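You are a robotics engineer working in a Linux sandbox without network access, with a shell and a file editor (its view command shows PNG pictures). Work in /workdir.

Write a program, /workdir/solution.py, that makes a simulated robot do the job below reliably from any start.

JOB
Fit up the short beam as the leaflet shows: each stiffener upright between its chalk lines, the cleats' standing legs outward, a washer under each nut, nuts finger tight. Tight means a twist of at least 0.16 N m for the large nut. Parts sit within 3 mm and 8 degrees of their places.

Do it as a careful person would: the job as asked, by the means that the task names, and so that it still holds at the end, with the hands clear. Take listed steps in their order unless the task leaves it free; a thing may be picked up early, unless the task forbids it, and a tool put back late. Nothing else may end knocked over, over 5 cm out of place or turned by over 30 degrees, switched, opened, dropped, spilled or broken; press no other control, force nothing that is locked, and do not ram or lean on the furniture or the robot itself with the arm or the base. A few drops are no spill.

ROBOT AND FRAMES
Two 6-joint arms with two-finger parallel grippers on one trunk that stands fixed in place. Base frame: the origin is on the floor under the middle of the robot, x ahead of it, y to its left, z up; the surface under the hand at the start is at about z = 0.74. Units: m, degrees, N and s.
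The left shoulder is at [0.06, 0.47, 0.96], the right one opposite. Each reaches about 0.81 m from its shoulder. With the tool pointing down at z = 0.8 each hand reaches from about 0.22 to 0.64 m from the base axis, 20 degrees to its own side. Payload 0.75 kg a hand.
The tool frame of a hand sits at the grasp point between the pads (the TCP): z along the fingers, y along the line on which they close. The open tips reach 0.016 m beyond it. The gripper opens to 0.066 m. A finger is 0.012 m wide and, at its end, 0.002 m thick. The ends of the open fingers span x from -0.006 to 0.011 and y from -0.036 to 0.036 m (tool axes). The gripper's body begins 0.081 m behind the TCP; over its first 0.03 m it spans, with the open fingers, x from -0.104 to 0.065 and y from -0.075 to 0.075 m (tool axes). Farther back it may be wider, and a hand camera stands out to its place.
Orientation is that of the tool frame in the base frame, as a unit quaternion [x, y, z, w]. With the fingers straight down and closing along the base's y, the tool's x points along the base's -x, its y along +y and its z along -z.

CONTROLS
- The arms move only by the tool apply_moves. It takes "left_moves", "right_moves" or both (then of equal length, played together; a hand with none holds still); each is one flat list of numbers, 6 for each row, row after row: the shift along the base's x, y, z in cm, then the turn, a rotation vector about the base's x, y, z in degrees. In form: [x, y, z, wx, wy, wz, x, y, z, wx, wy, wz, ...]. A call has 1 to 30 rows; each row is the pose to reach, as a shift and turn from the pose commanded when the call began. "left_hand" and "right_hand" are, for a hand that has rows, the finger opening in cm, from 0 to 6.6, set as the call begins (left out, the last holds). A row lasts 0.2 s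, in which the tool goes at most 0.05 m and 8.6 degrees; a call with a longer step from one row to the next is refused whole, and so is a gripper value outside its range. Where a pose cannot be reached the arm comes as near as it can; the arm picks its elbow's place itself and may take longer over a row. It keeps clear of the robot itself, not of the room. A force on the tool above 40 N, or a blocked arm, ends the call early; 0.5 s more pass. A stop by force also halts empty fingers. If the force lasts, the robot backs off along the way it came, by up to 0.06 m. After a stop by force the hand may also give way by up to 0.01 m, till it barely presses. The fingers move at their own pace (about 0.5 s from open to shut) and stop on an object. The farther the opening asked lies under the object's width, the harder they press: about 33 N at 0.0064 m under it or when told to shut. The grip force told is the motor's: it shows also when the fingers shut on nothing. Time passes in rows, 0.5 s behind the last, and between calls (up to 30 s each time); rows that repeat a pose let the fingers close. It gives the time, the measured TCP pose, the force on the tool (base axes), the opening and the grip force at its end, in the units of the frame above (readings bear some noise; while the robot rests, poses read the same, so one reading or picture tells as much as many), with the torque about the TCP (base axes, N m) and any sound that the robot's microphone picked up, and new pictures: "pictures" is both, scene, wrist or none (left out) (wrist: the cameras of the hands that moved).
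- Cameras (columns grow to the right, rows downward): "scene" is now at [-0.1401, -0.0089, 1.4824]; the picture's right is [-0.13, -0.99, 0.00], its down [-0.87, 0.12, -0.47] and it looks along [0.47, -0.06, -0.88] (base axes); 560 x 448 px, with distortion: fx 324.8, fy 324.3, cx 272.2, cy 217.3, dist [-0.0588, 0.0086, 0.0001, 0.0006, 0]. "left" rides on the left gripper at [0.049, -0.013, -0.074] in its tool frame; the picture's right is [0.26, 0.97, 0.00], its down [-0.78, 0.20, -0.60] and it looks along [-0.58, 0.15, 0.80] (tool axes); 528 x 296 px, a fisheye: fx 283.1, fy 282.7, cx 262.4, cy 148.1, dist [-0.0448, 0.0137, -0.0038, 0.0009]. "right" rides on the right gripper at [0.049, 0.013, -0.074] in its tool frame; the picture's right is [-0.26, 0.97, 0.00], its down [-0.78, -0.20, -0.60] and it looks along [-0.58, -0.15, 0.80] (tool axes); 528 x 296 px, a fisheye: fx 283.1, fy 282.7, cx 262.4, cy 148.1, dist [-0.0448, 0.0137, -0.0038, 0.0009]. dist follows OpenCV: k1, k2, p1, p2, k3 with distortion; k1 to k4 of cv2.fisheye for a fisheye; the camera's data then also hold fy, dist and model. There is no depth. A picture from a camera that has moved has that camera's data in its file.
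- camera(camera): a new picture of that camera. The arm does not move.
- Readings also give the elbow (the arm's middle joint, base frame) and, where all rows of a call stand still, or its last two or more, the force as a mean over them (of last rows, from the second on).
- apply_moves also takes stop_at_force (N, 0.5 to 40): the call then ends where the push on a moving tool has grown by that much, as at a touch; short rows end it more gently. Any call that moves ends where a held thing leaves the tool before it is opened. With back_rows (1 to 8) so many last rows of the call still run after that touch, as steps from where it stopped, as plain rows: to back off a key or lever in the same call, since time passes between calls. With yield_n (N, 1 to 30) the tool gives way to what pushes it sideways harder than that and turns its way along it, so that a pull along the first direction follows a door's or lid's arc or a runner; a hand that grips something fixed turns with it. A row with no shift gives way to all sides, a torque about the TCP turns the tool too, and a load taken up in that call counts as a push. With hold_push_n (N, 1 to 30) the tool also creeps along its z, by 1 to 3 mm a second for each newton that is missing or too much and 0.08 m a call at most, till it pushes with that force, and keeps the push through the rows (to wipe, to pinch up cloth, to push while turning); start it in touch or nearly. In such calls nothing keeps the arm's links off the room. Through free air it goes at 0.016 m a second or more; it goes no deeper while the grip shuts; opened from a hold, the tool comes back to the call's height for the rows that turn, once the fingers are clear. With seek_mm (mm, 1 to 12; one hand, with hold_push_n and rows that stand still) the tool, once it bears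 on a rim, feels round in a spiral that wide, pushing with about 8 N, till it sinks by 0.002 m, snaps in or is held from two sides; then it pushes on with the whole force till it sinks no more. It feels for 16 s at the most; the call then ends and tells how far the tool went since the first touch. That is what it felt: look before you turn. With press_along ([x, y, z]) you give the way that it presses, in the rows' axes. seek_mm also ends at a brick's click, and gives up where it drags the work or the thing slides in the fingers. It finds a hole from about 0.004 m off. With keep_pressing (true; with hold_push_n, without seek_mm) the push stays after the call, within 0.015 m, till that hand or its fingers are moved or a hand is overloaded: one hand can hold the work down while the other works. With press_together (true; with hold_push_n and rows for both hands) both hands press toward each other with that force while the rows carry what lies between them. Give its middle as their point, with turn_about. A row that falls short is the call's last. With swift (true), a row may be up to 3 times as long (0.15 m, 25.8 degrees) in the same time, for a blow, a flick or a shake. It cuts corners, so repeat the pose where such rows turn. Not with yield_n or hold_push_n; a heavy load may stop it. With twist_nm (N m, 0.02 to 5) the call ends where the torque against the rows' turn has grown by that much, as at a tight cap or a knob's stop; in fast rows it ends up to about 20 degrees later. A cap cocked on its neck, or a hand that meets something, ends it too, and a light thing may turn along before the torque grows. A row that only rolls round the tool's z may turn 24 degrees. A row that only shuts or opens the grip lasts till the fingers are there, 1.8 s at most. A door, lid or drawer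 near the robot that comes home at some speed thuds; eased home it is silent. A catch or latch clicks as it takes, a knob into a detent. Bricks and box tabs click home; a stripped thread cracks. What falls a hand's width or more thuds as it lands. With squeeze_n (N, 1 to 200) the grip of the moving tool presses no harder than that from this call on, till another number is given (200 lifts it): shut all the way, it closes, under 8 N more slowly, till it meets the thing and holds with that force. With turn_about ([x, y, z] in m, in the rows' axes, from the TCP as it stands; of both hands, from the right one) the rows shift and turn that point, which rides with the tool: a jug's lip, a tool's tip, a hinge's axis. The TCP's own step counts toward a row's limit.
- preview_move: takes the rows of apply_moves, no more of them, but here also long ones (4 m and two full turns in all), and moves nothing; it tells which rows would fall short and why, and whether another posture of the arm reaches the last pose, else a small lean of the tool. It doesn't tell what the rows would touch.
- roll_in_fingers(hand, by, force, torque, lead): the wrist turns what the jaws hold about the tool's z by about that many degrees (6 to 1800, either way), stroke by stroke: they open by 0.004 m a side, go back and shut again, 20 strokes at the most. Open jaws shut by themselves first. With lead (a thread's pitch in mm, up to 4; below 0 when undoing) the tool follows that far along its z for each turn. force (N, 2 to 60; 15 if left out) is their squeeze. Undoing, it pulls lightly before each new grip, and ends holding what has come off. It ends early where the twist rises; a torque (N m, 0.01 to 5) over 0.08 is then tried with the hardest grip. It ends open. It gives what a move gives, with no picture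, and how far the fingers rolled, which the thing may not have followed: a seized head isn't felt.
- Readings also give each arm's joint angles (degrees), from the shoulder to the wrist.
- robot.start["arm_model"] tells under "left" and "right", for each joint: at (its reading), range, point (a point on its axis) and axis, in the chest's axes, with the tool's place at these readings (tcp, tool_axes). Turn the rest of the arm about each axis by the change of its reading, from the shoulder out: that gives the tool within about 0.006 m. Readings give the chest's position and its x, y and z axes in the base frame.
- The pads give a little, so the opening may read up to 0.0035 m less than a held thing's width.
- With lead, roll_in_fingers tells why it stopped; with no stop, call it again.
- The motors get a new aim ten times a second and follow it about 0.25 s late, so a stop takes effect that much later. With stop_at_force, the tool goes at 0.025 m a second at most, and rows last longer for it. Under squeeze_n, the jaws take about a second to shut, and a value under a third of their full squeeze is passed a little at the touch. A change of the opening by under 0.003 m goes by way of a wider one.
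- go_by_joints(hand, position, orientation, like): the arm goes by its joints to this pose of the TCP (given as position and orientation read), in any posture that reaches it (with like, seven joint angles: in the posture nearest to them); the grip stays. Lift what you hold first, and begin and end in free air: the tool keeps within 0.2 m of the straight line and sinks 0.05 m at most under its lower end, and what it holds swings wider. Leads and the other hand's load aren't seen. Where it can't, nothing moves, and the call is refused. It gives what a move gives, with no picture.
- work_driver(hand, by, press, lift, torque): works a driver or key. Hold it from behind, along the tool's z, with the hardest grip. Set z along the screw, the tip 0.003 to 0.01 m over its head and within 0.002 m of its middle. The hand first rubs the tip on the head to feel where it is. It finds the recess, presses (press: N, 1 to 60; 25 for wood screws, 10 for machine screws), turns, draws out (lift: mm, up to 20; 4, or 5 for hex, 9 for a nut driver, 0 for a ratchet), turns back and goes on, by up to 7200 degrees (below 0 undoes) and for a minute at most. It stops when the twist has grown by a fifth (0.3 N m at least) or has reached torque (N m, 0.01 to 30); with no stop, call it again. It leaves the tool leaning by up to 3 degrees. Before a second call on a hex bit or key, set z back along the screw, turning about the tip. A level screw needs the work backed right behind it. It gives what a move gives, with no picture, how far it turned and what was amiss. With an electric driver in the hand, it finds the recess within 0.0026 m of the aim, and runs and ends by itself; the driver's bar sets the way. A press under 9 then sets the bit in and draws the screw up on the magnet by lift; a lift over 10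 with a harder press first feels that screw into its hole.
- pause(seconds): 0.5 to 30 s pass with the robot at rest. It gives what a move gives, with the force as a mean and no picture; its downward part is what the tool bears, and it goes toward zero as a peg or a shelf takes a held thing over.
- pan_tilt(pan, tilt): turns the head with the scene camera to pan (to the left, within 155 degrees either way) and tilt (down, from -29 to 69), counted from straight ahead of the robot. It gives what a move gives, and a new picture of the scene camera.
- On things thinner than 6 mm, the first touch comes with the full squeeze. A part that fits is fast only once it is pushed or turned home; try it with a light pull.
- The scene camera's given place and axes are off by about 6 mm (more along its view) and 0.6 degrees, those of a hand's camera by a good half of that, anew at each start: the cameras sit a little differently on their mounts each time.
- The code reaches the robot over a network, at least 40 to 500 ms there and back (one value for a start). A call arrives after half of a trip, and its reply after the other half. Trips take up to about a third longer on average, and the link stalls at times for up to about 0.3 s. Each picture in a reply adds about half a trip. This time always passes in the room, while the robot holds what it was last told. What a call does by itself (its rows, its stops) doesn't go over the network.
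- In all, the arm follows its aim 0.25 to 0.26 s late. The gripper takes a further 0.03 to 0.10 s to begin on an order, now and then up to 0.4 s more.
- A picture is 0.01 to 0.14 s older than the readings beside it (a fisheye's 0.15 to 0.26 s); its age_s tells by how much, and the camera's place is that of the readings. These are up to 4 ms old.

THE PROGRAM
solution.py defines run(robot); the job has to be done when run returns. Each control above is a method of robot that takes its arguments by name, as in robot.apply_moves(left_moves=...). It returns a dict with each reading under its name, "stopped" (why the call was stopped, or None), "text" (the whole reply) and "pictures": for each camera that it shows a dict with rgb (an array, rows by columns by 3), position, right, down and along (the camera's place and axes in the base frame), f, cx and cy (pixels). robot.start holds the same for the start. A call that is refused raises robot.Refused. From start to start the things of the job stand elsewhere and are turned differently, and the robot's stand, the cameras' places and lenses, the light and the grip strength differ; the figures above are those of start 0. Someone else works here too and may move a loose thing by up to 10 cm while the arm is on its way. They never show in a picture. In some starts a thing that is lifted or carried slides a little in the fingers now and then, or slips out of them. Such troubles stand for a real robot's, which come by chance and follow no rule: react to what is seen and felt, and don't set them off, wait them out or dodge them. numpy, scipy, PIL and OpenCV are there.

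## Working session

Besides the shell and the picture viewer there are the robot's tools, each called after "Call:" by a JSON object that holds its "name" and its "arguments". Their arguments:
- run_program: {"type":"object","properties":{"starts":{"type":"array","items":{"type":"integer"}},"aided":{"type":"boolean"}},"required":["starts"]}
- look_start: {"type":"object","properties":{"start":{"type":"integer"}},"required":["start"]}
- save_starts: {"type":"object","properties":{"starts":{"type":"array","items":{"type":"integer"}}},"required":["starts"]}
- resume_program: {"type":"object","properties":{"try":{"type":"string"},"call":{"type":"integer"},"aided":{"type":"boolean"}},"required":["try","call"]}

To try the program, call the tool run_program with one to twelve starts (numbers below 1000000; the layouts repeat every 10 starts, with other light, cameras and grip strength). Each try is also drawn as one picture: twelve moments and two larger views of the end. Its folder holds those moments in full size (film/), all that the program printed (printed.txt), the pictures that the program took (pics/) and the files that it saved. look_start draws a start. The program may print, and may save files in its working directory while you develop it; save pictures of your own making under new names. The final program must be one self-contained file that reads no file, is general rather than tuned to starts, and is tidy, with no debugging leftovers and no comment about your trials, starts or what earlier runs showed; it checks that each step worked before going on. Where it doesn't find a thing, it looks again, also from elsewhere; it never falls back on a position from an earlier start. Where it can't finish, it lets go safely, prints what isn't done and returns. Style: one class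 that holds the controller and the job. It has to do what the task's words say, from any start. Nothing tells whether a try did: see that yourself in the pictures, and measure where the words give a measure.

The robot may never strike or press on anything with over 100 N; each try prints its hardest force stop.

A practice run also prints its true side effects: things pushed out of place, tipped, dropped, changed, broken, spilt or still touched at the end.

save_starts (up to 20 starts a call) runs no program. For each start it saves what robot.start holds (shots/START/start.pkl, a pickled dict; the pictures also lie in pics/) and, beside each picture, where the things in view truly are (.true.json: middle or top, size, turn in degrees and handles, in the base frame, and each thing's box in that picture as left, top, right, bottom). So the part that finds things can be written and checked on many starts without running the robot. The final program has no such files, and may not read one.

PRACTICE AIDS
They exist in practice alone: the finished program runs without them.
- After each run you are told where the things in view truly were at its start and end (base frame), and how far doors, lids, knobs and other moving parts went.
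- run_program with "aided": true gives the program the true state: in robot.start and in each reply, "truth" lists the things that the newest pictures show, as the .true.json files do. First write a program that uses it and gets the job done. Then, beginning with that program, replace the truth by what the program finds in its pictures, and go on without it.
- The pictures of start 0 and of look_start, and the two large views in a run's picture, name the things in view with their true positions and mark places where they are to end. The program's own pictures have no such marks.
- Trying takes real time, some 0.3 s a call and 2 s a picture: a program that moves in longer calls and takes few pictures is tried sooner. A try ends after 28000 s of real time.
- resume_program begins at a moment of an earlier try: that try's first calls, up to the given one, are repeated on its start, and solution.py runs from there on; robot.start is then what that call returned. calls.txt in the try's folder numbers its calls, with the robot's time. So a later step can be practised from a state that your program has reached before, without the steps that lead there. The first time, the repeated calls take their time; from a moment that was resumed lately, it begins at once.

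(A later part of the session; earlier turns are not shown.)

```bash
cd /workdir && cat src/c_vision.py
```

```text
# ---------------------------------------------------------------- pictures and edge fitting

def picture(data):
    u, _, v = np.linalg.svd(np.array([data["right"], data["down"], data["along"]], float).T)
    rgb = np.asarray(data["rgb"], np.float32)
    return SimpleNamespace(told=frame(data["position"], u @ v), pose=frame(data["position"], u @ v),
                           focal=np.array([data["f"], data.get("fy", data["f"])]),
                           centre=np.array([data["cx"], data["cy"]]), lens=np.array(data["dist"], float),
                           fisheye=data["model"] == "fisheye", rgb=cv2.GaussianBlur(rgb, (0, 0), 0.6),
                           free=np.ones(rgb.shape[:2], np.uint8))


def project(pic, points):
    """Pixels of points that are given in the camera's frame."""
    x, y, z = np.moveaxis(np.atleast_2d(points), -1, 0)
    k = pic.lens
    if pic.fisheye:
        radius = np.hypot(x, y) + 1e-12
        angle = np.arctan2(radius, z)
        square = np.minimum(angle ** 2, 2.5)
        scale = angle * (1 + square * (k[0] + square * (k[1] + square * (k[2] + square * k[3])))) / radius
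        return np.stack([x * scale, y * scale], -1) * pic.focal + pic.centre
    x, y = x / np.maximum(z, 1e-3), y / np.maximum(z, 1e-3)
    square = np.minimum(x * x + y * y, 3)
    scale = 1 + square * (k[0] + square * (k[1] + square * k[4]))
    return np.stack([x * scale + 2 * k[2] * x * y + k[3] * (square + 2 * x * x),
                     y * scale + 2 * k[3] * x * y + k[2] * (square + 2 * y * y)], -1) * pic.focal + pic.centre


def pixels_of(pic, points):
    return project(pic, carry(inverse(pic.pose), points))


def points_at(pic, pixels, height):
    """Where the rays through these pixels meet a level plane."""
    matrix = np.array([[pic.focal[0], 0, pic.centre[0]], [0, pic.focal[1], pic.centre[1]], [0, 0, 1]])
    undistort = cv2.fisheye.undistortPoints if pic.fisheye else cv2.undistortPoints
    flat = undistort(np.atleast_2d(pixels).astype(float)[:, None], matrix, pic.lens)[:, 0]
    rays = np.c_[flat, np.ones(len(flat))] @ pic.pose[:3, :3].T
    return pic.pose[:3, 3] + rays * ((height - pic.pose[2, 3]) / np.minimum(rays[:, 2], -1e-3))[:, None]


def sample(image, pixels):
    pixels = pixels.astype(np.float32)
    return cv2.remap(image, pixels[..., 0], pixels[..., 1], cv2.INTER_LINEAR, borderMode=cv2.BORDER_REPLICATE)


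def in_view(pic, pixels, border=2):
    size = np.array(pic.free.shape[::-1])
    inside = ((pixels > border) & (pixels < size - 1 - border)).all(-1)
    index = np.where(inside[..., None], pixels + 0.5, 0).astype(int)
    return inside & (pic.free[index[..., 1], index[..., 0]] > 0)


def cover(pic, points, margin=2):
    """Marks the outline of a convex body, given in the camera's frame, as not to be looked at."""
    points = points[points[:, 2] > 0.002]
    if len(points) > 2:
        outline = cv2.convexHull(np.rint(project(pic, points)).astype(np.int32))
        cv2.fillConvexPoly(pic.free, outline, 0)
        cv2.polylines(pic.free, [outline], True, 0, 2 * margin + 1)


def cover_solids(pic, solids, margin=2):
    for body in solids:
        cover(pic, carry(inverse(pic.pose), wire(body, 0.02)), margin)


def hidden(solids, eye, points, shrink):
    result = np.zeros(len(points), bool)
    for planes in (body.planes for body in solids):
        slope = (points - eye) @ planes[:, :3].T
        cross = -(planes[:, :3] @ eye + planes[:, 3] + shrink) / np.where(np.abs(slope) < 1e-12, 1e-12, slope)
        result |= np.where(slope < 0, cross, 0).max(1) < np.minimum(np.where(slope >= 0, cross, 1).min(1), 1)
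    return result


def facing_edges(thing, eye):
    """The edge samples that the thing itself does not hide from an eye in its frame."""
    tables = [thing.edges]
    for foot, top, radius in thing.posts:
        axis = (top - foot) / np.linalg.norm(top - foot)
        out = eye - foot - axis * ((eye - foot) @ axis)
        share = radius / np.linalg.norm(out)
        if share < 0.7:
            for side in (-1, 1):
                offset = share * (out * share + side * np.cross(axis, out) * np.sqrt(1 - share ** 2))
                tables.append(line(foot + offset, top + offset))
    edges = np.vstack(tables)
    return edges[~hidden(thing.solids, eye, edges[:, :3], 0.0003)]


def seen_edges(pic, thing, pose, blockers):
    edges = facing_edges(thing, (inverse(pose) @ pic.pose)[:3, 3])
    points = carry(pose, edges[:, :3])
    ahead = (points - pic.pose[:3, 3]) @ pic.pose[:3, 2] > 0.01
    return edges[ahead & in_view(pic, pixels_of(pic, points)) & ~hidden(blockers, pic.pose[:3, 3], points, 0.0002)]


def linearise(pic, pose, edges):
    """Pixels, normals and weights of edge samples, and how a twist of the thing moves them across."""
    view = inverse(pic.pose) @ pose
    points = carry(view, edges[:, :3])
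    pixels = project(pic, points)
    slope = np.stack([(project(pic, points + 1e-5 * view[:3, i]) - pixels) / 1e-5 for i in range(3)], 2)
    along = np.einsum("nij,nj->ni", slope, edges[:, 3:6])
    length = np.linalg.norm(along, axis=1) + 1e-9
    normals = np.c_[-along[:, 1], along[:, 0]] / length[:, None]
    across = np.einsum("ni,nij->nj", normals, slope)
    return pixels, normals, edges[:, 7] * np.minimum(length / 5, 1), np.c_[across, np.cross(edges[:, :3], across)]


def edge_peaks(pic, pixels, normals, bright, reach):
    """For each pixel step across each sample: the exact offset of an edge there, and how sure it is."""
    track = pixels[:, None] + np.arange(-reach - 3, reach + 4.0)[None, :, None] * normals[:, None]
    aside = 1.2 * np.c_[normals[:, 1], -normals[:, 0]][:, None]
    colour = sum(sample(pic.rgb, track + k * aside) for k in (-1, 0, 1)) / 3
    step = np.sqrt((((colour[:, 3:-1] - colour[:, 1:-3]) / 2) ** 2).mean(2))
    light = colour[..., 1:].mean(2)
    ridge = np.maximum(2 * light[:, 2:-2] - light[:, :-4] - light[:, 4:], 0) / 4
    strength = np.where(bright[:, None] > 0, ridge, step)
    before, here, after = strength[:, :-2], strength[:, 1:-1], strength[:, 2:]
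    known = in_view(pic, track[:, 3:-3], 0)
    peak = (here > before) & (here >= after) & (here > 1.5) & known
    offset = np.arange(-reach, reach + 1) + peak * 0.5 * (before - after) / np.minimum(before - 2 * here + after, -1e-6)
    return offset, peak * np.minimum(here / 10, 1) ** 0.7, known


def refine(pic, thing, guess, spread, blockers=(), start=None, reaches=(6, 3, 3)):
    """Fits a thing's pose to the picture. The columns of spread are its likely twists from the guess."""
    state = np.zeros(spread.shape[1]) if start is None else start
    for reach in reaches:
        pose = guess @ twist(spread @ state)
        edges = seen_edges(pic, thing, pose, blockers)
        if len(edges) < 6:
            return None
        pixels, normals, weight, slope = linearise(pic, pose, edges)
        offset, sure, _ = edge_peaks(pic, pixels, normals, edges[:, 6], reach)
        effect, step, each = slope @ spread, np.zeros_like(state), np.arange(len(edges))
        for scale in np.geomspace(max(reach / 2, 1), max(reach / 6, 0.6), 5):
            match = sure / (1 + ((offset - (effect @ step)[:, None]) / scale) ** 2) ** 2
            best = each, match.argmax(1)
            trust = weight * match[best] / max(scale, 0.7) ** 2
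            step = np.linalg.solve((effect.T * trust) @ effect + np.eye(len(state)),
                                   effect.T @ (trust * offset[best]) - state)
        state = state + step
    miss = offset[best] - effect @ step
    score = weight @ (sure[best] * np.exp(-0.5 * (miss / 0.8) ** 2))
    return SimpleNamespace(pose=guess @ twist(spread @ state), state=state, info=(slope.T * trust) @ slope,
                           size=weight.sum(), value=score - 0.5 * state @ state, quality=score / weight.sum(),
                           share=weight @ ((np.abs(miss) < 1.2) & (sure[best] > 0)) / weight.sum())


def search(pic, thing, guess, spread, blockers=(), tries=4):
    """Like refine, but first samples the whole spread for the best starting poses."""
    edges = seen_edges(pic, thing, guess, blockers)
    if len(edges) < 6:
        return None
    pixels, normals, weight, slope = linearise(pic, guess, edges)
    effect = slope @ spread
    _, gains, ways = np.linalg.svd(effect * np.sqrt(weight / weight.sum())[:, None], full_matrices=False)
    reach = int(np.clip(3 * np.linalg.norm(effect, axis=1).max(), 4, 70))
    _, sure, known = edge_peaks(pic, pixels, normals, edges[:, 6], reach)
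    reward = np.where(known, 3.2 * cv2.GaussianBlur(sure.astype(np.float32), (9, 1), 1.3), 0.15)

    def ranked(states):
        index = np.clip(np.rint(states @ effect.T + reach), 0, 2 * reach).astype(int)
        return states[np.argsort(0.5 * (states ** 2).sum(1) - reward[np.arange(len(edges)), index] @ weight)]

    random = np.random.default_rng(0)
    states = np.r_[np.zeros((1, len(gains))), random.normal(size=(3000, len(gains))) * 1.2 * (gains > 1)] @ ways
    for jitter in (2, 1, 0.5):
        kept = ranked(states)[:60]
        noise = random.normal(size=(25 * len(kept), len(gains))) * np.minimum(jitter / (gains + 1e-9), 0.5)
        states = np.r_[kept, np.repeat(kept, 25, 0) + noise @ ways]
    states, fits = ranked(states), []
    while len(states) and len(fits) < tries:
        fits.append(refine(pic, thing, guess, spread, blockers, states[0], (5, 3, 3)))
        states = states[((states - states[0]) @ effect.T) ** 2 @ weight > 6 * weight.sum()]
    return max(filter(None, fits), key=lambda fit: fit.value, default=None)


def spread_of(shift, turn):
    """A spread from standard deviations of shift (m) and turn (degrees), each one number or three."""
    return np.diag(np.r_[np.broadcast_to(shift, 3), np.broadcast_to(turn, 3) * DEG])


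def edge_field(pic):
    """The edges' directions as doubled angles, so that blurring keeps them; nothing where the picture is covered."""
    gx, gy = (cv2.Sobel(pic.rgb, cv2.CV_32F, *way, scale=1 / 8) for way in ((1, 0), (0, 1)))
    xx, yy, xy = (gx * gx).mean(2), (gy * gy).mean(2), (gx * gy).mean(2)
    return np.dstack([xx - yy, 2 * xy]) * (pic.free / (xx + yy + 9))[..., None]


def hunt(pic, field, thing, centre, yaws, half):
    """Tries a thing all over a level square round a pose, at each further yaw. Gives (match, pose), best first."""
    distance = np.linalg.norm(centre[:3, 3] - pic.pose[:3, 3])
    step = max(np.ptp(thing.edges[:, :2]) / 25, 1.3 * distance / pic.focal[0], half / 14)
    blur = 0.55 * step * pic.focal[0] / distance
    field = cv2.GaussianBlur(field, (0, 0), blur) * np.hypot(blur, 1)
    shifts = np.array(list(product(np.arange(-(half // step), half // step + 1) * step, repeat=2)), np.float32)
    results = []
    for yaw in yaws:
        pose = frame(centre[:3, 3], rot_z(yaw) @ centre[:3, :3])
        edges = facing_edges(thing, (inverse(pose) @ pic.pose)[:3, 3])
        edges = edges[::len(edges) // 90 + 1]
        pixels, normals, weight, _ = linearise(pic, pose, edges)
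        points = carry(pose, edges[:, :3])
        slope = np.array([(pixels_of(pic, points + 0.001 * way) - pixels).ravel() / 0.001 for way in np.eye(3)[:2]])
        track = (shifts @ slope.astype(np.float32)).reshape(len(shifts), -1, 2) + pixels.astype(np.float32)
        seen = cv2.remap(field, track, None, cv2.INTER_LINEAR).reshape(len(shifts), -1)
        doubled = np.c_[normals[:, 0] ** 2 - normals[:, 1] ** 2, 2 * normals.prod(1)] * weight[:, None]
        match = seen @ doubled.ravel() / weight.sum()
        results.append((match.max(), shifted(pose, np.r_[shifts[match.argmax()], 0])))
    return sorted(results, key=lambda result: -result[0])


def yaws_of(kind, within=180):
    """The turns to try for a thing, close enough that one of them fits its outline."""
    span = min(PERIOD[kind], 2 * within)
    count = int(np.ceil(span / (10 if kind in ("cleat", "washer", "nut") else 5)))
    return (np.arange(count) - count // 2) * span / count * DEG


def polish(pic, thing, pose, blockers=(), height=0.0006):
    """Refines a resting thing's pose from what hunt found."""
    return search(pic, thing, pose, spread_of((0.002, 0.002, height), (0.2, 0.2, 3)), blockers, tries=2)


def tones(pic, beam):
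    """The picture's colours as multiples of the bench's colour."""
    pixels = np.argwhere(pic.free[::4, ::4])[:, ::-1] * 4
    points = points_at(pic, pixels, beam[2, 3] - BEARER)
    near = (np.linalg.norm(points - beam[:3, 3], axis=1) < 0.5) & (np.abs(points[:, 0] - beam[0, 3]) < 0.22)
    colours = pic.rgb[pixels[near, 1], pixels[near, 0]] if near.sum() > 50 else pic.rgb.reshape(-1, 3)
    return pic.rgb / np.maximum(np.median(colours, 0), 1)


def find_bench(pic, beam):
    """The room over the bench as a solid: it spans the large plain patches of the bench's colour."""
    tone = tones(pic, beam)
    plain = (np.abs(tone - 1).max(2) < 0.35) & (np.ptp(tone, axis=2) < 0.15) & (pic.free > 0)
    plain &= np.linalg.norm(edge_field(pic), axis=2) < 0.45
    _, labels, stats, centres = cv2.connectedComponentsWithStats(cv2.erode(plain.astype(np.uint8), np.ones((3, 3))), 4)
    height = beam[2, 3] - BEARER
    areas = stats[:, 4] * (np.abs(points_at(pic, centres, height) - beam[:3, 3]) < (0.3, 0.5, 1)).all(1)
    large = np.isin(labels, 1 + np.flatnonzero(areas[1:] > 0.3 * areas[1:].max()))
    points = points_at(pic, np.argwhere(cv2.dilate(large.astype(np.uint8), np.ones((5, 5))))[:, ::-1], height)
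    return hull(np.r_[points, points + 0.2 * UP])


def keep_to(pic, area):
    """Marks all but the floor of a solid as not to be looked at."""
    points = points_at(pic, np.argwhere(pic.free >= 0)[:, ::-1], area.low[2]) + 0.01 * UP
    pic.free &= (depth_in(area, points) > 0).reshape(pic.free.shape)


def scan(pic, kind, beam, area, height=-BEARER):
    """Fits of a thing that rests within an area (a solid), at this height in the beam's frame; best first."""
    thing, tone = SHAPES[kind], tones(pic, beam).mean(2)
    low, high = TONE.get(kind, (0, np.inf))
    likely = cv2.dilate(((tone > low) & (tone < high)).astype(np.uint8) * pic.free, np.ones((9, 9)))
    field = edge_field(pic) * likely[..., None]
    size, tall = np.ptp(thing.edges[:, :2]), thing.edges[:, 2].max()
    pixels = np.argwhere(np.linalg.norm(field, axis=2) > 0.5)[:, ::-1]
    points = points_at(pic, pixels, beam[2, 3] + height + tall / 2) if len(pixels) else np.zeros((0, 3))
    points = points[depth_in(area, points) > 0]
    half, found = np.clip(size / 3, 0.012, 0.035), []
    cells, counts = np.unique(np.rint(points[:, :2] / (1.5 * half)), axis=0, return_counts=True)
    for cell, count in sorted(zip(cells.tolist(), counts), key=lambda item: -item[1])[:80]:
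        centre = np.r_[np.array(cell) * 1.5 * half, beam[2, 3] + height]
        if count > 0.4 * half * pic.focal[0] / np.linalg.norm(centre - pic.pose[:3, 3]):
            found += hunt(pic, field, thing, level(centre), yaws_of(kind), half)[:3]
    starts = []
    for _, pose in sorted(found, key=lambda result: -result[0]):
        if len(starts) < 24 and sum(apart(pose, other) < size / 3 for other in starts) < 3:
            starts.append(pose)
    return sorted(filter(None, (polish(pic, thing, pose) for pose in starts)), key=lambda fit: -fit.value)


def darkness(pic, beam, pose):
    """The brightness of a nut's top against the bench's."""
    top = pixels_of(pic, carry(pose, ring((0, 0, NUT_TALL), 0.01)[:, :3]))
    return np.median(sample(tones(pic, beam).mean(2), top[None]))


def find_leaflet(pic, beam):
    thing = SHAPES["leaflet"]
    found = hunt(pic, edge_field(pic), thing, shifted(beam, (0.23, 0, -BEARER)), yaws_of("leaflet", 30), 0.18)
    fits = [search(pic, thing, pose, spread_of((0.012, 0.012, 0.0005), (0.05, 0.05, 3))) for _, pose in found[:3]]
    return max((fit for fit in fits if fit and fit.share > 0.8), key=lambda fit: fit.value, default=None)


def find_beam(pic):
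    """The beam's fit in a scene picture: it is the largest red patch within the arms' reach."""
    red, green, blue = np.moveaxis(pic.rgb, 2, 0)
    mask = ((red > 1.4 * green) & (green > 0.85 * blue) & (red > 50)).astype(np.uint8)
    mask = cv2.morphologyEx(cv2.morphologyEx(mask, cv2.MORPH_CLOSE, np.ones((3, 3))), cv2.MORPH_OPEN, np.ones((7, 7)))
    _, _, stats, centres = cv2.connectedComponentsWithStats(mask)
    patches = [(area, point) for area, point in zip(stats[1:, 4], points_at(pic, centres, BENCH_Z + 0.06)[1:])
               if 0.25 < point[0] < 0.85 and abs(point[1]) < 0.5]
    if not patches:
        return None
    x, y, _ = max(patches, key=lambda patch: patch[0])[1]
    found = hunt(pic, edge_field(pic), SHAPES["beam"], level((x, y, BENCH_Z + BEARER)), yaws_of("beam"), 0.04)
    fits = [search(pic, SHAPES["beam"], pose, spread_of((0.008, 0.008, 0.001), (0.1, 0.1, 2))) for _, pose in found[:2]]
    return max((fit for fit in fits if fit and fit.share > 0.6), key=lambda fit: fit.value, default=None)
```

```bash
cd /workdir && cat src/d_control.py src/e_find.py
```

```text
# ---------------------------------------------------------------- the controller and the job

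PARKED = {hand: pointing((0.25, 0.47 * side, 1.02)) for hand, side in SIDE.items()}
SAFE_HEIGHT, PRESS, TIGHT = 0.11, 0.007, 0.3
VIEWS = [(-0.12, 0.17, 0.23, -25, 10, 0.066), (-0.07, 0.2, 0.18, -80, 0, 0.045), (-0.1, 0.12, 0.15, 20, 15, 0.066),
         (-0.12, 0.1, 0.18, -30, -15, 0.03), (-0.03, 0.15, 0.135, -45, 20, 0.066)]


def cheapest(options):
    return min(options, key=lambda option: option.cost, default=None)


class BeamFitter:
    """Finds the parts, moves the arms by what the hand cameras see, and fits up the beam."""

    def __init__(self, robot):
        self.robot, self.reply = robot, robot.start
        self.arms = {hand: SimpleNamespace(
            aim=read_pose(robot.start, hand), aim_known=False, opening=0.066, part=None, hold=None, load=0.0,
            trim=np.zeros((2, 6)), offsets=np.zeros(6), mount=np.eye(4), slack=np.zeros(6)) for hand in SIDE}
        self.beam, self.beam_guess, self.bench, self.sightings, self.things = None, None, None, [], []
        self.searched = False
        self.errors, self.doubt = np.zeros(30), np.diag(self.error_priors() ** 2)

    # ------------------------------------------------------------ calibration

    @staticmethod
    def error_priors():
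        """Likely sizes of the errors: the beam's pose, then each arm's joints and camera mount."""
        arm = np.r_[np.array([1.2, 1.0, 1.0, 2.5, 2.0, 3.0]) * DEG, [0.0025] * 3, [0.25 * DEG] * 3]
        return np.r_[0.008, 0.008, 0.003, 0.05 * DEG, 0.05 * DEG, 1 * DEG, arm, arm]

    @staticmethod
    def slots(hand):
        first = 6 if hand == "left" else 18
        return slice(first, first + 6), slice(first + 6, first + 12)

    def camera_pose(self, hand, q, told, slack=0.0):
        arm = self.arms[hand]
        return forward(hand, q + arm.offsets + slack) @ inverse(forward(hand, q)) @ told @ arm.mount

    def predict(self, hand, q, told):
        """How the camera should see the beam (the fingers, if q is None), and the errors' effect on that."""
        joints, mount = self.slots(hand)
        arm, effect = self.arms[hand], np.zeros((6, 30))
        if q is None:
            view = inverse(MOUNT[hand] @ arm.mount)
        else:
            view = inverse(self.camera_pose(hand, q, told)) @ self.beam
            effect[:, :6] = np.eye(6)
            back = np.kron(np.eye(2), self.beam[:3, :3].T)
            effect[:, joints] = -back @ jacobian(hand, q + arm.offsets, self.beam[:3, 3])
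        effect[:, mount] = -adjoint(inverse(view))
        return view, effect

    def calibrate(self):
        """Least squares over all sightings for the beam's pose, the joints' offsets and the camera mounts."""
        prior, before = np.diag(self.error_priors() ** -2.0), self.beam
        for _ in range(3):
            normal, pull = prior.copy(), -prior @ self.errors
            for hand, q, told, seen, info in self.sightings:
                view, effect = self.predict(hand, q, told)
                miss = untwist(inverse(view) @ seen)
                weighted = effect.T @ info / np.sqrt(1 + miss @ info @ miss / 20)
                normal, pull = normal + weighted @ effect, pull + weighted @ miss
            self.doubt = np.linalg.inv(normal)
            self.errors = self.errors + self.doubt @ pull
            self.beam = self.beam_guess @ twist(self.errors[:6])
            for hand, arm in self.arms.items():
                joints, mount = self.slots(hand)
                arm.offsets, arm.mount = self.errors[joints], twist(self.errors[mount])
        for thing in self.things:
            thing.pose = self.beam @ inverse(before) @ thing.pose

    def record(self, hand, q, told, seen, info, play):
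        """Keeps a sighting, trusted no further than the play (a spread) that the model leaves out."""
        info = 0.4 * info
        info = info - info @ play @ np.linalg.solve(np.eye(play.shape[1]) + play.T @ info @ play, play.T @ info)
        self.sightings.append((hand, q, told, seen, info))
        self.calibrate()

    def sight_fingers(self, hand, pic):
        view, effect = self.predict(hand, None, None)
        play = spread_of((0.0002, 0.0005, 0.0003), 0.1)
        spread = np.linalg.cholesky(effect @ self.doubt @ effect.T + play @ play.T)
        bare = SimpleNamespace(**{**vars(pic), "pose": np.eye(4), "free": np.ones_like(pic.free)})
        fit = search(bare, finger_shape(round(self.arms[hand].opening, 4))[0], view, spread)
        if fit and fit.share > 0.75:
            self.record(hand, None, None, fit.pose, fit.info, play)
        return fit

    def sight_beam(self, hand, pic):
        """Finds the camera's true pose from the beam; a hand without a load learns from it for good."""
        arm, q = self.arms[hand], self.joints(hand)
        view, effect = self.predict(hand, q, pic.told)
        bend = np.array([0.04, 0.04, 0.05, 0.1, 0.1, 0.1]) * DEG * (1 + 5 * arm.load)
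        play = effect[:, self.slots(hand)[0]] * bend
        spread = np.linalg.cholesky(effect @ self.doubt @ effect.T + play @ play.T)
        fit = search(pic, SHAPES["beam"], pic.pose @ view, spread, self.solids(fixed=False), tries=6)
        if not fit or fit.size < 25 or fit.share < 0.6:
            return None
        seen = inverse(pic.pose) @ fit.pose
        if not arm.load:
            self.record(hand, q, pic.told, seen, fit.info, play)
            view = self.predict(hand, q, pic.told)[0]
        weighted = play.T @ fit.info * 0.4
        arm.slack = bend * np.linalg.solve(np.eye(6) + weighted @ play, weighted @ untwist(inverse(view) @ seen))
        pic.pose = self.camera_pose(hand, q, pic.told, arm.slack)
        return fit

    def hand_picture(self, hand):
        """The hand's newest picture with its true pose, the fingers masked out."""
        if hand not in self.reply.get("pictures", {}):
            self.reply = {**self.reply, **self.robot.camera(camera=hand)}
        arm, pic = self.arms[hand], picture(self.reply["pictures"][hand])
        pic.pose = self.camera_pose(hand, self.joints(hand), pic.told, arm.slack)
        for body in finger_shape(round(self.reply[hand + "_grip_width"], 3))[1]:
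            cover(pic, carry(inverse(MOUNT[hand] @ arm.mount), body))
        return pic

    def learn_arm(self, hand):
        """Looks at the beam and the fingers from several postures."""
        side, seen = SIDE[hand], 0
        for x, y, z, heading, tilt, opening in VIEWS:
            goal = pointing(self.beam[:3, 3] + (x, side * y, z), side * heading * DEG, tilt * DEG)
            self.move(hand, from_polar(hand, to_polar(hand, goal), 0.58), opening=opening, look=True)
            self.sight_fingers(hand, self.hand_picture(hand))
            seen += bool(self.sight_beam(hand, self.hand_picture(hand)))
        return seen >= 3

    # ------------------------------------------------------------ motion

    def joints(self, hand):
        return read_joints(self.reply, hand)

    def tool(self, hand):
        """Where the tool truly is."""
        arm = self.arms[hand]
        return forward(hand, self.joints(hand) + arm.offsets + arm.slack)

    def motor_angles(self, hand, tool):
        arm = self.arms[hand]
        return solve_joints(hand, tool) - arm.offsets - arm.slack

    def send(self, hand, aims, opening=None, look=False, **options):
        """Plays the aims row by row. Returns why they were stopped, or None."""
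        arm, rows, last = self.arms[hand], [], self.arms[hand].aim
        pace = 3 if options.get("swift") else 1
        for aim in aims:
            rows += between(last, aim, 0.048 * pace, 8.3 * DEG * pace)
            last = aim
        while rows:
            count = next((i for i, row in enumerate(rows[:30]) if np.linalg.norm(gap(arm.aim, row)[3:]) > 2.7), 30)
            part, rows = rows[:count], rows[count:]
            call = {hand + "_moves": [float(value) for row in part
                                      for value in gap(arm.aim, row) * np.repeat([100, 1 / DEG], 3)], **options}
            if opening is not None:
                call[hand + "_hand"], arm.opening, opening = round(100 * opening, 2), opening, None
            if look and not rows:
                call["pictures"] = "wrist"
            self.reply = self.robot.apply_moves(**call)
            arm.aim = part[-1]
            stop = self.reply["stopped"] or next((key for key in self.reply if "out of reach" in key), None)
            if stop:
                arm.aim, arm.aim_known = read_pose(self.reply, hand), False
                return stop
        return None

    def follow(self, hand, poses, opening=None, wait=0, look=False, free=True, **options):
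        """Leads the tool through these true poses, each joint's aim set ahead by its sag and friction.
        In free air it learns from where the arm ends up, and a stop is a fault; otherwise the stop is returned."""
        arm, start = self.arms[hand], self.joints(hand)
        track = np.array([start] + [self.motor_angles(hand, pose) for pose in poses])
        low, high = rest_band(hand, start, arm.load) + arm.trim
        place = np.clip((start - solve_joints(hand, arm.aim) - low) / (high - low), 0.15, 0.85)
        aims, turned = [arm.aim] * wait, start.copy()
        for previous, q in zip(track, track[1:]):
            going = np.abs(q - turned) > 0.025 * DEG
            new_place = np.where(going, q < turned, place)
            if np.abs(new_place - place)[1:3].max() > 0.4:
                low, high = rest_band(hand, previous, arm.load) + arm.trim
                aims.append(forward(hand, previous - low - new_place * (high - low)))
            place, turned = new_place, np.where(going, q, turned)
            low, high = rest_band(hand, q, arm.load) + arm.trim
            aims.append(forward(hand, q - low - place * (high - low)))
        stop = self.send(hand, aims + aims[-1:] * (free + look), opening, look, **options)
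        if free and stop:
            raise RuntimeError(f"the {hand} arm's move ended early: {stop}")
        if free:
            miss = self.joints(hand) - track[-1]
            for joint in np.flatnonzero(np.isin(place, (0, 1)) & (np.abs(miss).max() < 1.5 * DEG)):
                way = int(place[joint])
                arm.trim[way, joint] = np.clip(arm.trim[way, joint] + 0.7 * miss[joint], -1.5 * DEG, 1.5 * DEG)
            arm.trim += np.outer([-0.5, 0.5], np.maximum(arm.trim[0] - arm.trim[1] - 0.6 * (high - low), 0))
        return stop

    def move(self, hand, goal, stride=0.03, **options):
        return self.follow(hand, between(self.tool(hand), goal, stride), **options)

    def settle(self, hand, goal, within=0.0007, tries=4):
        """Creeps onto a pose in free air."""
        for _ in range(tries):
            miss = gap(self.tool(hand), goal)
            if np.linalg.norm(miss[:3] * (1, 1, 0.5)) < within and np.linalg.norm(miss[3:]) < 0.7 * DEG:
                return
            self.follow(hand, [goal])

    def relax(self, hand, opening=None):
        """Sets the aims so that the arm bears only itself and presses on nothing; then opens, if asked."""
        arm, q = self.arms[hand], self.joints(hand)
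        arm.load = 0.0
        aim = forward(hand, q - (rest_band(hand, q, 0.0) + arm.trim).mean(0))
        self.send(hand, [aim])
        if opening is not None:
            self.send(hand, [arm.aim], opening)

    def jump(self, hand, goal):
        """Goes to a pose by the joints, after which the arm's aim is known exactly."""
        arm, q = self.arms[hand], self.motor_angles(hand, goal)
        aim = forward(hand, q - rest_band(hand, q, arm.load).mean(0))
        self.reply = self.robot.go_by_joints(hand=hand, position=aim[:3, 3].tolist(),
                                             orientation=Rotation.from_matrix(aim[:3, :3]).as_quat().tolist())
        arm.aim_known = not self.reply["stopped"]
        arm.aim = aim if arm.aim_known else read_pose(self.reply, hand)

    def bulk(self, hand):
        """The shapes that go with the hand, and their poses in the tool frame."""
        arm = self.arms[hand]
        if arm.part:
            return [(hand_shape(hand, KINDS[arm.part.kind].width), np.eye(4)), (SHAPES[arm.part.kind], arm.hold)]
        return [(hand_shape(hand, round(arm.opening, 3)), np.eye(4))]

    def aloft(self, hand, tool):
        """The pose raised, if need be, till the hand and its load are above all that lies on the bench."""
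        lowest = min(carry(tool @ pose, thing.points)[:, 2].min() for thing, pose in self.bulk(hand))
        return shifted(tool, max(self.beam[2, 3] + SAFE_HEIGHT - lowest, 0) * UP)

    def travel(self, hand, goal, **options):
        """Rises, swings round the shoulder clear of the leaflet, and comes down on the goal."""
        arm, start = self.arms[hand], self.tool(hand)
        first, last = (to_polar(hand, self.aloft(hand, pose)) for pose in (start, goal))
        way = last - first
        count = int(max(np.linalg.norm(way[:3] * (1, max(first[0], last[0]), 1)) / 0.035,
                        np.hypot(way[1] + way[3], way[4]) / (7.5 * DEG))) + 2
        tall = [PLATFORM] + [body for thing in self.things if thing.kind == "leaflet"
                             for body in placed(SHAPES["leaflet"], thing.pose)]
        swings = []
        for pull, lift in ((0, 0), (0.04, 0), (0, 0.04), (0.08, 0.03), (0.14, 0.06)):
            swing = [from_polar(hand, first + way * share + np.sin(np.pi * share) * np.array([-pull, 0, lift, 0, 0, 0]))
                     for share in np.linspace(0, 1, count + 1)]
            swing = [from_polar(hand, to_polar(hand, self.aloft(hand, pose))) for pose in swing]
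            room = min(clearance(thing, tool @ pose, tall) for tool in swing[1:-1] for thing, pose in self.bulk(hand))
            swings.append((room, swing))
            if room > 0.01:
                break
        swing = max(swings, key=lambda option: option[0])[1]
        poses = between(start, swing[0], 0.03)
        if not arm.aim_known:
            self.follow(hand, poses, free=False)
            self.jump(hand, swing[0])
            poses = []
        self.follow(hand, poses + swing + between(swing[-1], goal, 0.03), **options)

    def park(self, hand):
        if np.linalg.norm(self.tool(hand)[:3, 3] - PARKED[hand][:3, 3]) > 0.03:
            self.travel(hand, PARKED[hand])

    # ------------------------------------------------------------ finding things

    def add(self, kind, pose, holder=None):
        self.things.append(SimpleNamespace(kind=kind, pose=pose, holder=holder, seat=None, seen_close=False))
        return self.things[-1]

    def forget(self, part):
        self.things = [thing for thing in self.things if thing is not part]

    def all_of(self, kind):
        return [thing for thing in self.things if thing.kind == kind]

    def loose(self, kind):
        return [part for part in self.all_of(kind) if part.seat is None]

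    def missing(self, kind):
        return len(KINDS[kind].seats) - len(self.all_of(kind))

    def scene_picture(self):
        """A picture from the head, with its pose put right by the beam, and the parked hands masked out."""
        pic = picture(self.robot.camera(camera="scene")["pictures"]["scene"])
        spread = adjoint(inverse(self.beam) @ pic.pose) @ spread_of(0.008, 0.8)
        fit = search(pic, SHAPES["beam"], self.beam, spread, self.solids(fixed=False))
        if fit and fit.share > 0.5:
            pic.pose = self.beam @ inverse(fit.pose) @ pic.pose
        for hand in SIDE:
            cover_solids(pic, placed(hand_shape(hand, 0.066), self.tool(hand)), 4)
        return pic

    def find_workplace(self):
        """Finds the beam, the leaflet, the bench, the washers' rack and the stiffeners' holders."""
        for pan, tilt in ((0, 50), (0, 42), (15, 55), (-15, 55)):
            fit = find_beam(picture(self.robot.pan_tilt(pan=pan, tilt=tilt)["pictures"]["scene"]))
            if fit:
                break
        else:
            raise RuntimeError("the beam was not found")
        self.beam = self.beam_guess = level((*fit.pose[:2, 3], BENCH_Z + BEARER), wrap(yaw_of(fit.pose), np.pi))
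        pic = self.scene_picture()
        cover_solids(pic, placed(SHAPES["beam"], self.beam), 1)
        if fit := find_leaflet(pic, self.beam):
            cover_solids(pic, placed(SHAPES["leaflet"], self.add("leaflet", fit.pose).pose))
        self.bench = find_bench(pic, self.beam)
        keep_to(pic, self.bench)
        for kind in ("rack", "full holder", "full holder"):
            fits = scan(pic, kind, self.beam, self.bench)
            if not fits or fits[0].quality < 0.45:
                continue
            pose = level((*fits[0].pose[:2, 3], BENCH_Z), yaw_of(fits[0].pose))
            cover_solids(pic, placed(SHAPES[kind], pose))
            fixture = self.add(kind.split()[-1], pose)
            for x in PEGS_X if kind == "rack" else ():
                self.add("washer", pose @ level((x, 0, PEG_Z)), fixture)
            if kind != "rack":
                self.add("stiffener", pose @ level((0, 0, SLOT_Z)), fixture)

    def convincing(self, pic, kind, fit):
        dark = kind != "nut" or darkness(pic, self.beam, fit.pose) < 0.7
        return dark and fit.size > 4 and fit.share > 0.66 and fit.quality > {"nut": 0.56}.get(kind, 0.48)

    def notice(self, pic, kind):
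        """Adds the parts of a kind that a picture shows on the bench, in place of any that have gone."""
        known = [part for part in self.loose(kind) if self.on_bench(part.pose)]
        pic = SimpleNamespace(**{**vars(pic), "free": pic.free.copy()})
        cover_solids(pic, placed(SHAPES["beam"], self.beam), 1)
        for thing in self.things:
            if all(thing is not part for part in known):
                cover_solids(pic, placed(SHAPES[thing.kind], thing.pose))
        area = hull(np.r_[self.bench.corners, self.bench.corners - (0.05 * pic.fisheye, 0, 0)])
        keep_to(pic, area)
        found = []
        for fit in scan(pic, kind, self.beam, area):
            others = [body for pose in found for body in placed(SHAPES[kind], pose)]
            if self.convincing(pic, kind, fit) and clearance(SHAPES[kind], shifted(fit.pose, UP / 500), others) > -0.001:
                found.append(fit.pose)
        gone = [part for part in known if all(apart(part.pose, pose) > 0.018 for pose in found)
                and in_view(pic, pixels_of(pic, part.pose[None, :3, 3]), 10)[0]]
        for pose in found[:len(KINDS[kind].seats)]:
            if all(apart(part.pose, pose) > 0.018 for part in known):
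                if not self.missing(kind) and gone:
                    self.forget(gone.pop())
                if self.missing(kind):
                    self.add(kind, level((*pose[:2, 3], self.beam[2, 3] - BEARER), yaw_of(pose)))

    def survey(self):
        for hand in SIDE:
            self.park(hand)
        pic = self.scene_picture()
        for kind in ("nut", "cleat", "stiffener", "washer"):
            if self.missing(kind) or any(self.on_bench(part.pose) for part in self.loose(kind)):
                self.notice(pic, kind)

    def peer_at(self, point, distance=0.17):
        """Brings the better placed hand's camera to look at a point. Gives the hand and its picture, or None."""
        views = []
        for hand, tilt, turn in product(SIDE, (-20, -5, 10, 25, 40), (0, 40, -40, 90, -90)):
            bearing = np.arctan2(*(point - SHOULDER[hand])[1::-1])
            tool = self.aloft(hand, pointing(point, bearing + turn * DEG, tilt * DEG) @ frame((0.02, 0, -distance)))
            strain = self.strain(hand, tool)
            if strain < 0.9 and self.room(hand, 0.066, tool, self.solids()) > 0.01:
                views.append(SimpleNamespace(hand=hand, tool=tool, cost=strain + (tilt + 20) / 40 + abs(turn) / 90))
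        if not views:
            return None
        view = cheapest(views)
        self.use(view.hand)
        self.travel(view.hand, view.tool, opening=0.066, look=True)
        return self.look(view.hand)

    def scout(self, kind):
        """Searches the bench with the hand cameras, first where the head cannot see."""
        x, y, z = self.beam[:3, 3]
        rows = [max(self.bench.low[0], 0.22) + 0.03, x - 0.12, x + 0.02, x + 0.14]
        for row, across in product(rows, (-0.24, -0.06, 0.12, 0.3, 0.48, -0.42)):
            if not self.missing(kind):
                return
            if pic := self.peer_at(np.array([row, y + across, z - BEARER])):
                self.notice(pic, kind)

    def look(self, hand):
        """The hand's picture, with the camera's pose checked against the beam and what it holds found anew."""
        arm, pic = self.arms[hand], self.hand_picture(hand)
        camera = MOUNT[hand] @ arm.mount
        rest = SimpleNamespace(**{**vars(pic), "free": pic.free.copy()})
        if arm.part:
            thing, tool = SHAPES[arm.part.kind], pic.pose @ inverse(camera)
            spread = adjoint(inverse(arm.hold)) @ spread_of((0.001, 0.0003, 0.001), (1, 1.5, 0.4))
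            fits = [search(pic, thing, tool @ arm.hold, spread * (k, 1, k, 1, k, 1)) for k in (1, 4)]
            fit = max(filter(None, fits), key=lambda fit: fit.value + 2 * (fit is fits[0]), default=None)
            if fit and fit.share > 0.6:
                arm.hold = inverse(tool) @ fit.pose
            cover_solids(rest, placed(thing, tool @ arm.hold), 3)
        self.sight_beam(hand, rest)
        pic.pose = rest.pose
        return pic

    def sight_part(self, pic, part, reach=0.012):
        """Finds a resting part's exact pose near where it is believed to be. Returns whether it is there."""
        kind, pose, blockers = part.kind, part.pose, self.solids(part)
        if kind == "stiffener" and part.holder:
            kind, pose, blockers = "full holder", part.pose @ level((0, 0, -SLOT_Z)), []
        within = 180 if kind == "nut" or kind == "cleat" and not part.seen_close else 8
        found = hunt(pic, edge_field(pic), SHAPES[kind], pose, yaws_of(kind, within), reach)
        fits = [polish(pic, SHAPES[kind], start, blockers, 0.001) for start in [pose] + [pose for _, pose in found[:3]]]
        fit = max(filter(None, fits), key=lambda fit: fit.value, default=None)
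        if fit and kind == "full holder":
            part.holder.pose = fit.pose
            fit = refine(pic, SHAPES["stiffener"], fit.pose @ level((0, 0, SLOT_Z)),
                         spread_of((0.0005, 0.0003, 0.0003), 0.2), self.solids(part), reaches=(4, 3))
        if not fit or not self.convincing(pic, part.kind, fit):
            return False
        turn = wrap(yaw_of(fit.pose) - yaw_of(part.pose), PERIOD[part.kind] * DEG) * (part.kind != "washer")
        part.pose, part.seen_close = level(fit.pose[:3, 3], yaw_of(part.pose) + turn), True
        return True
```

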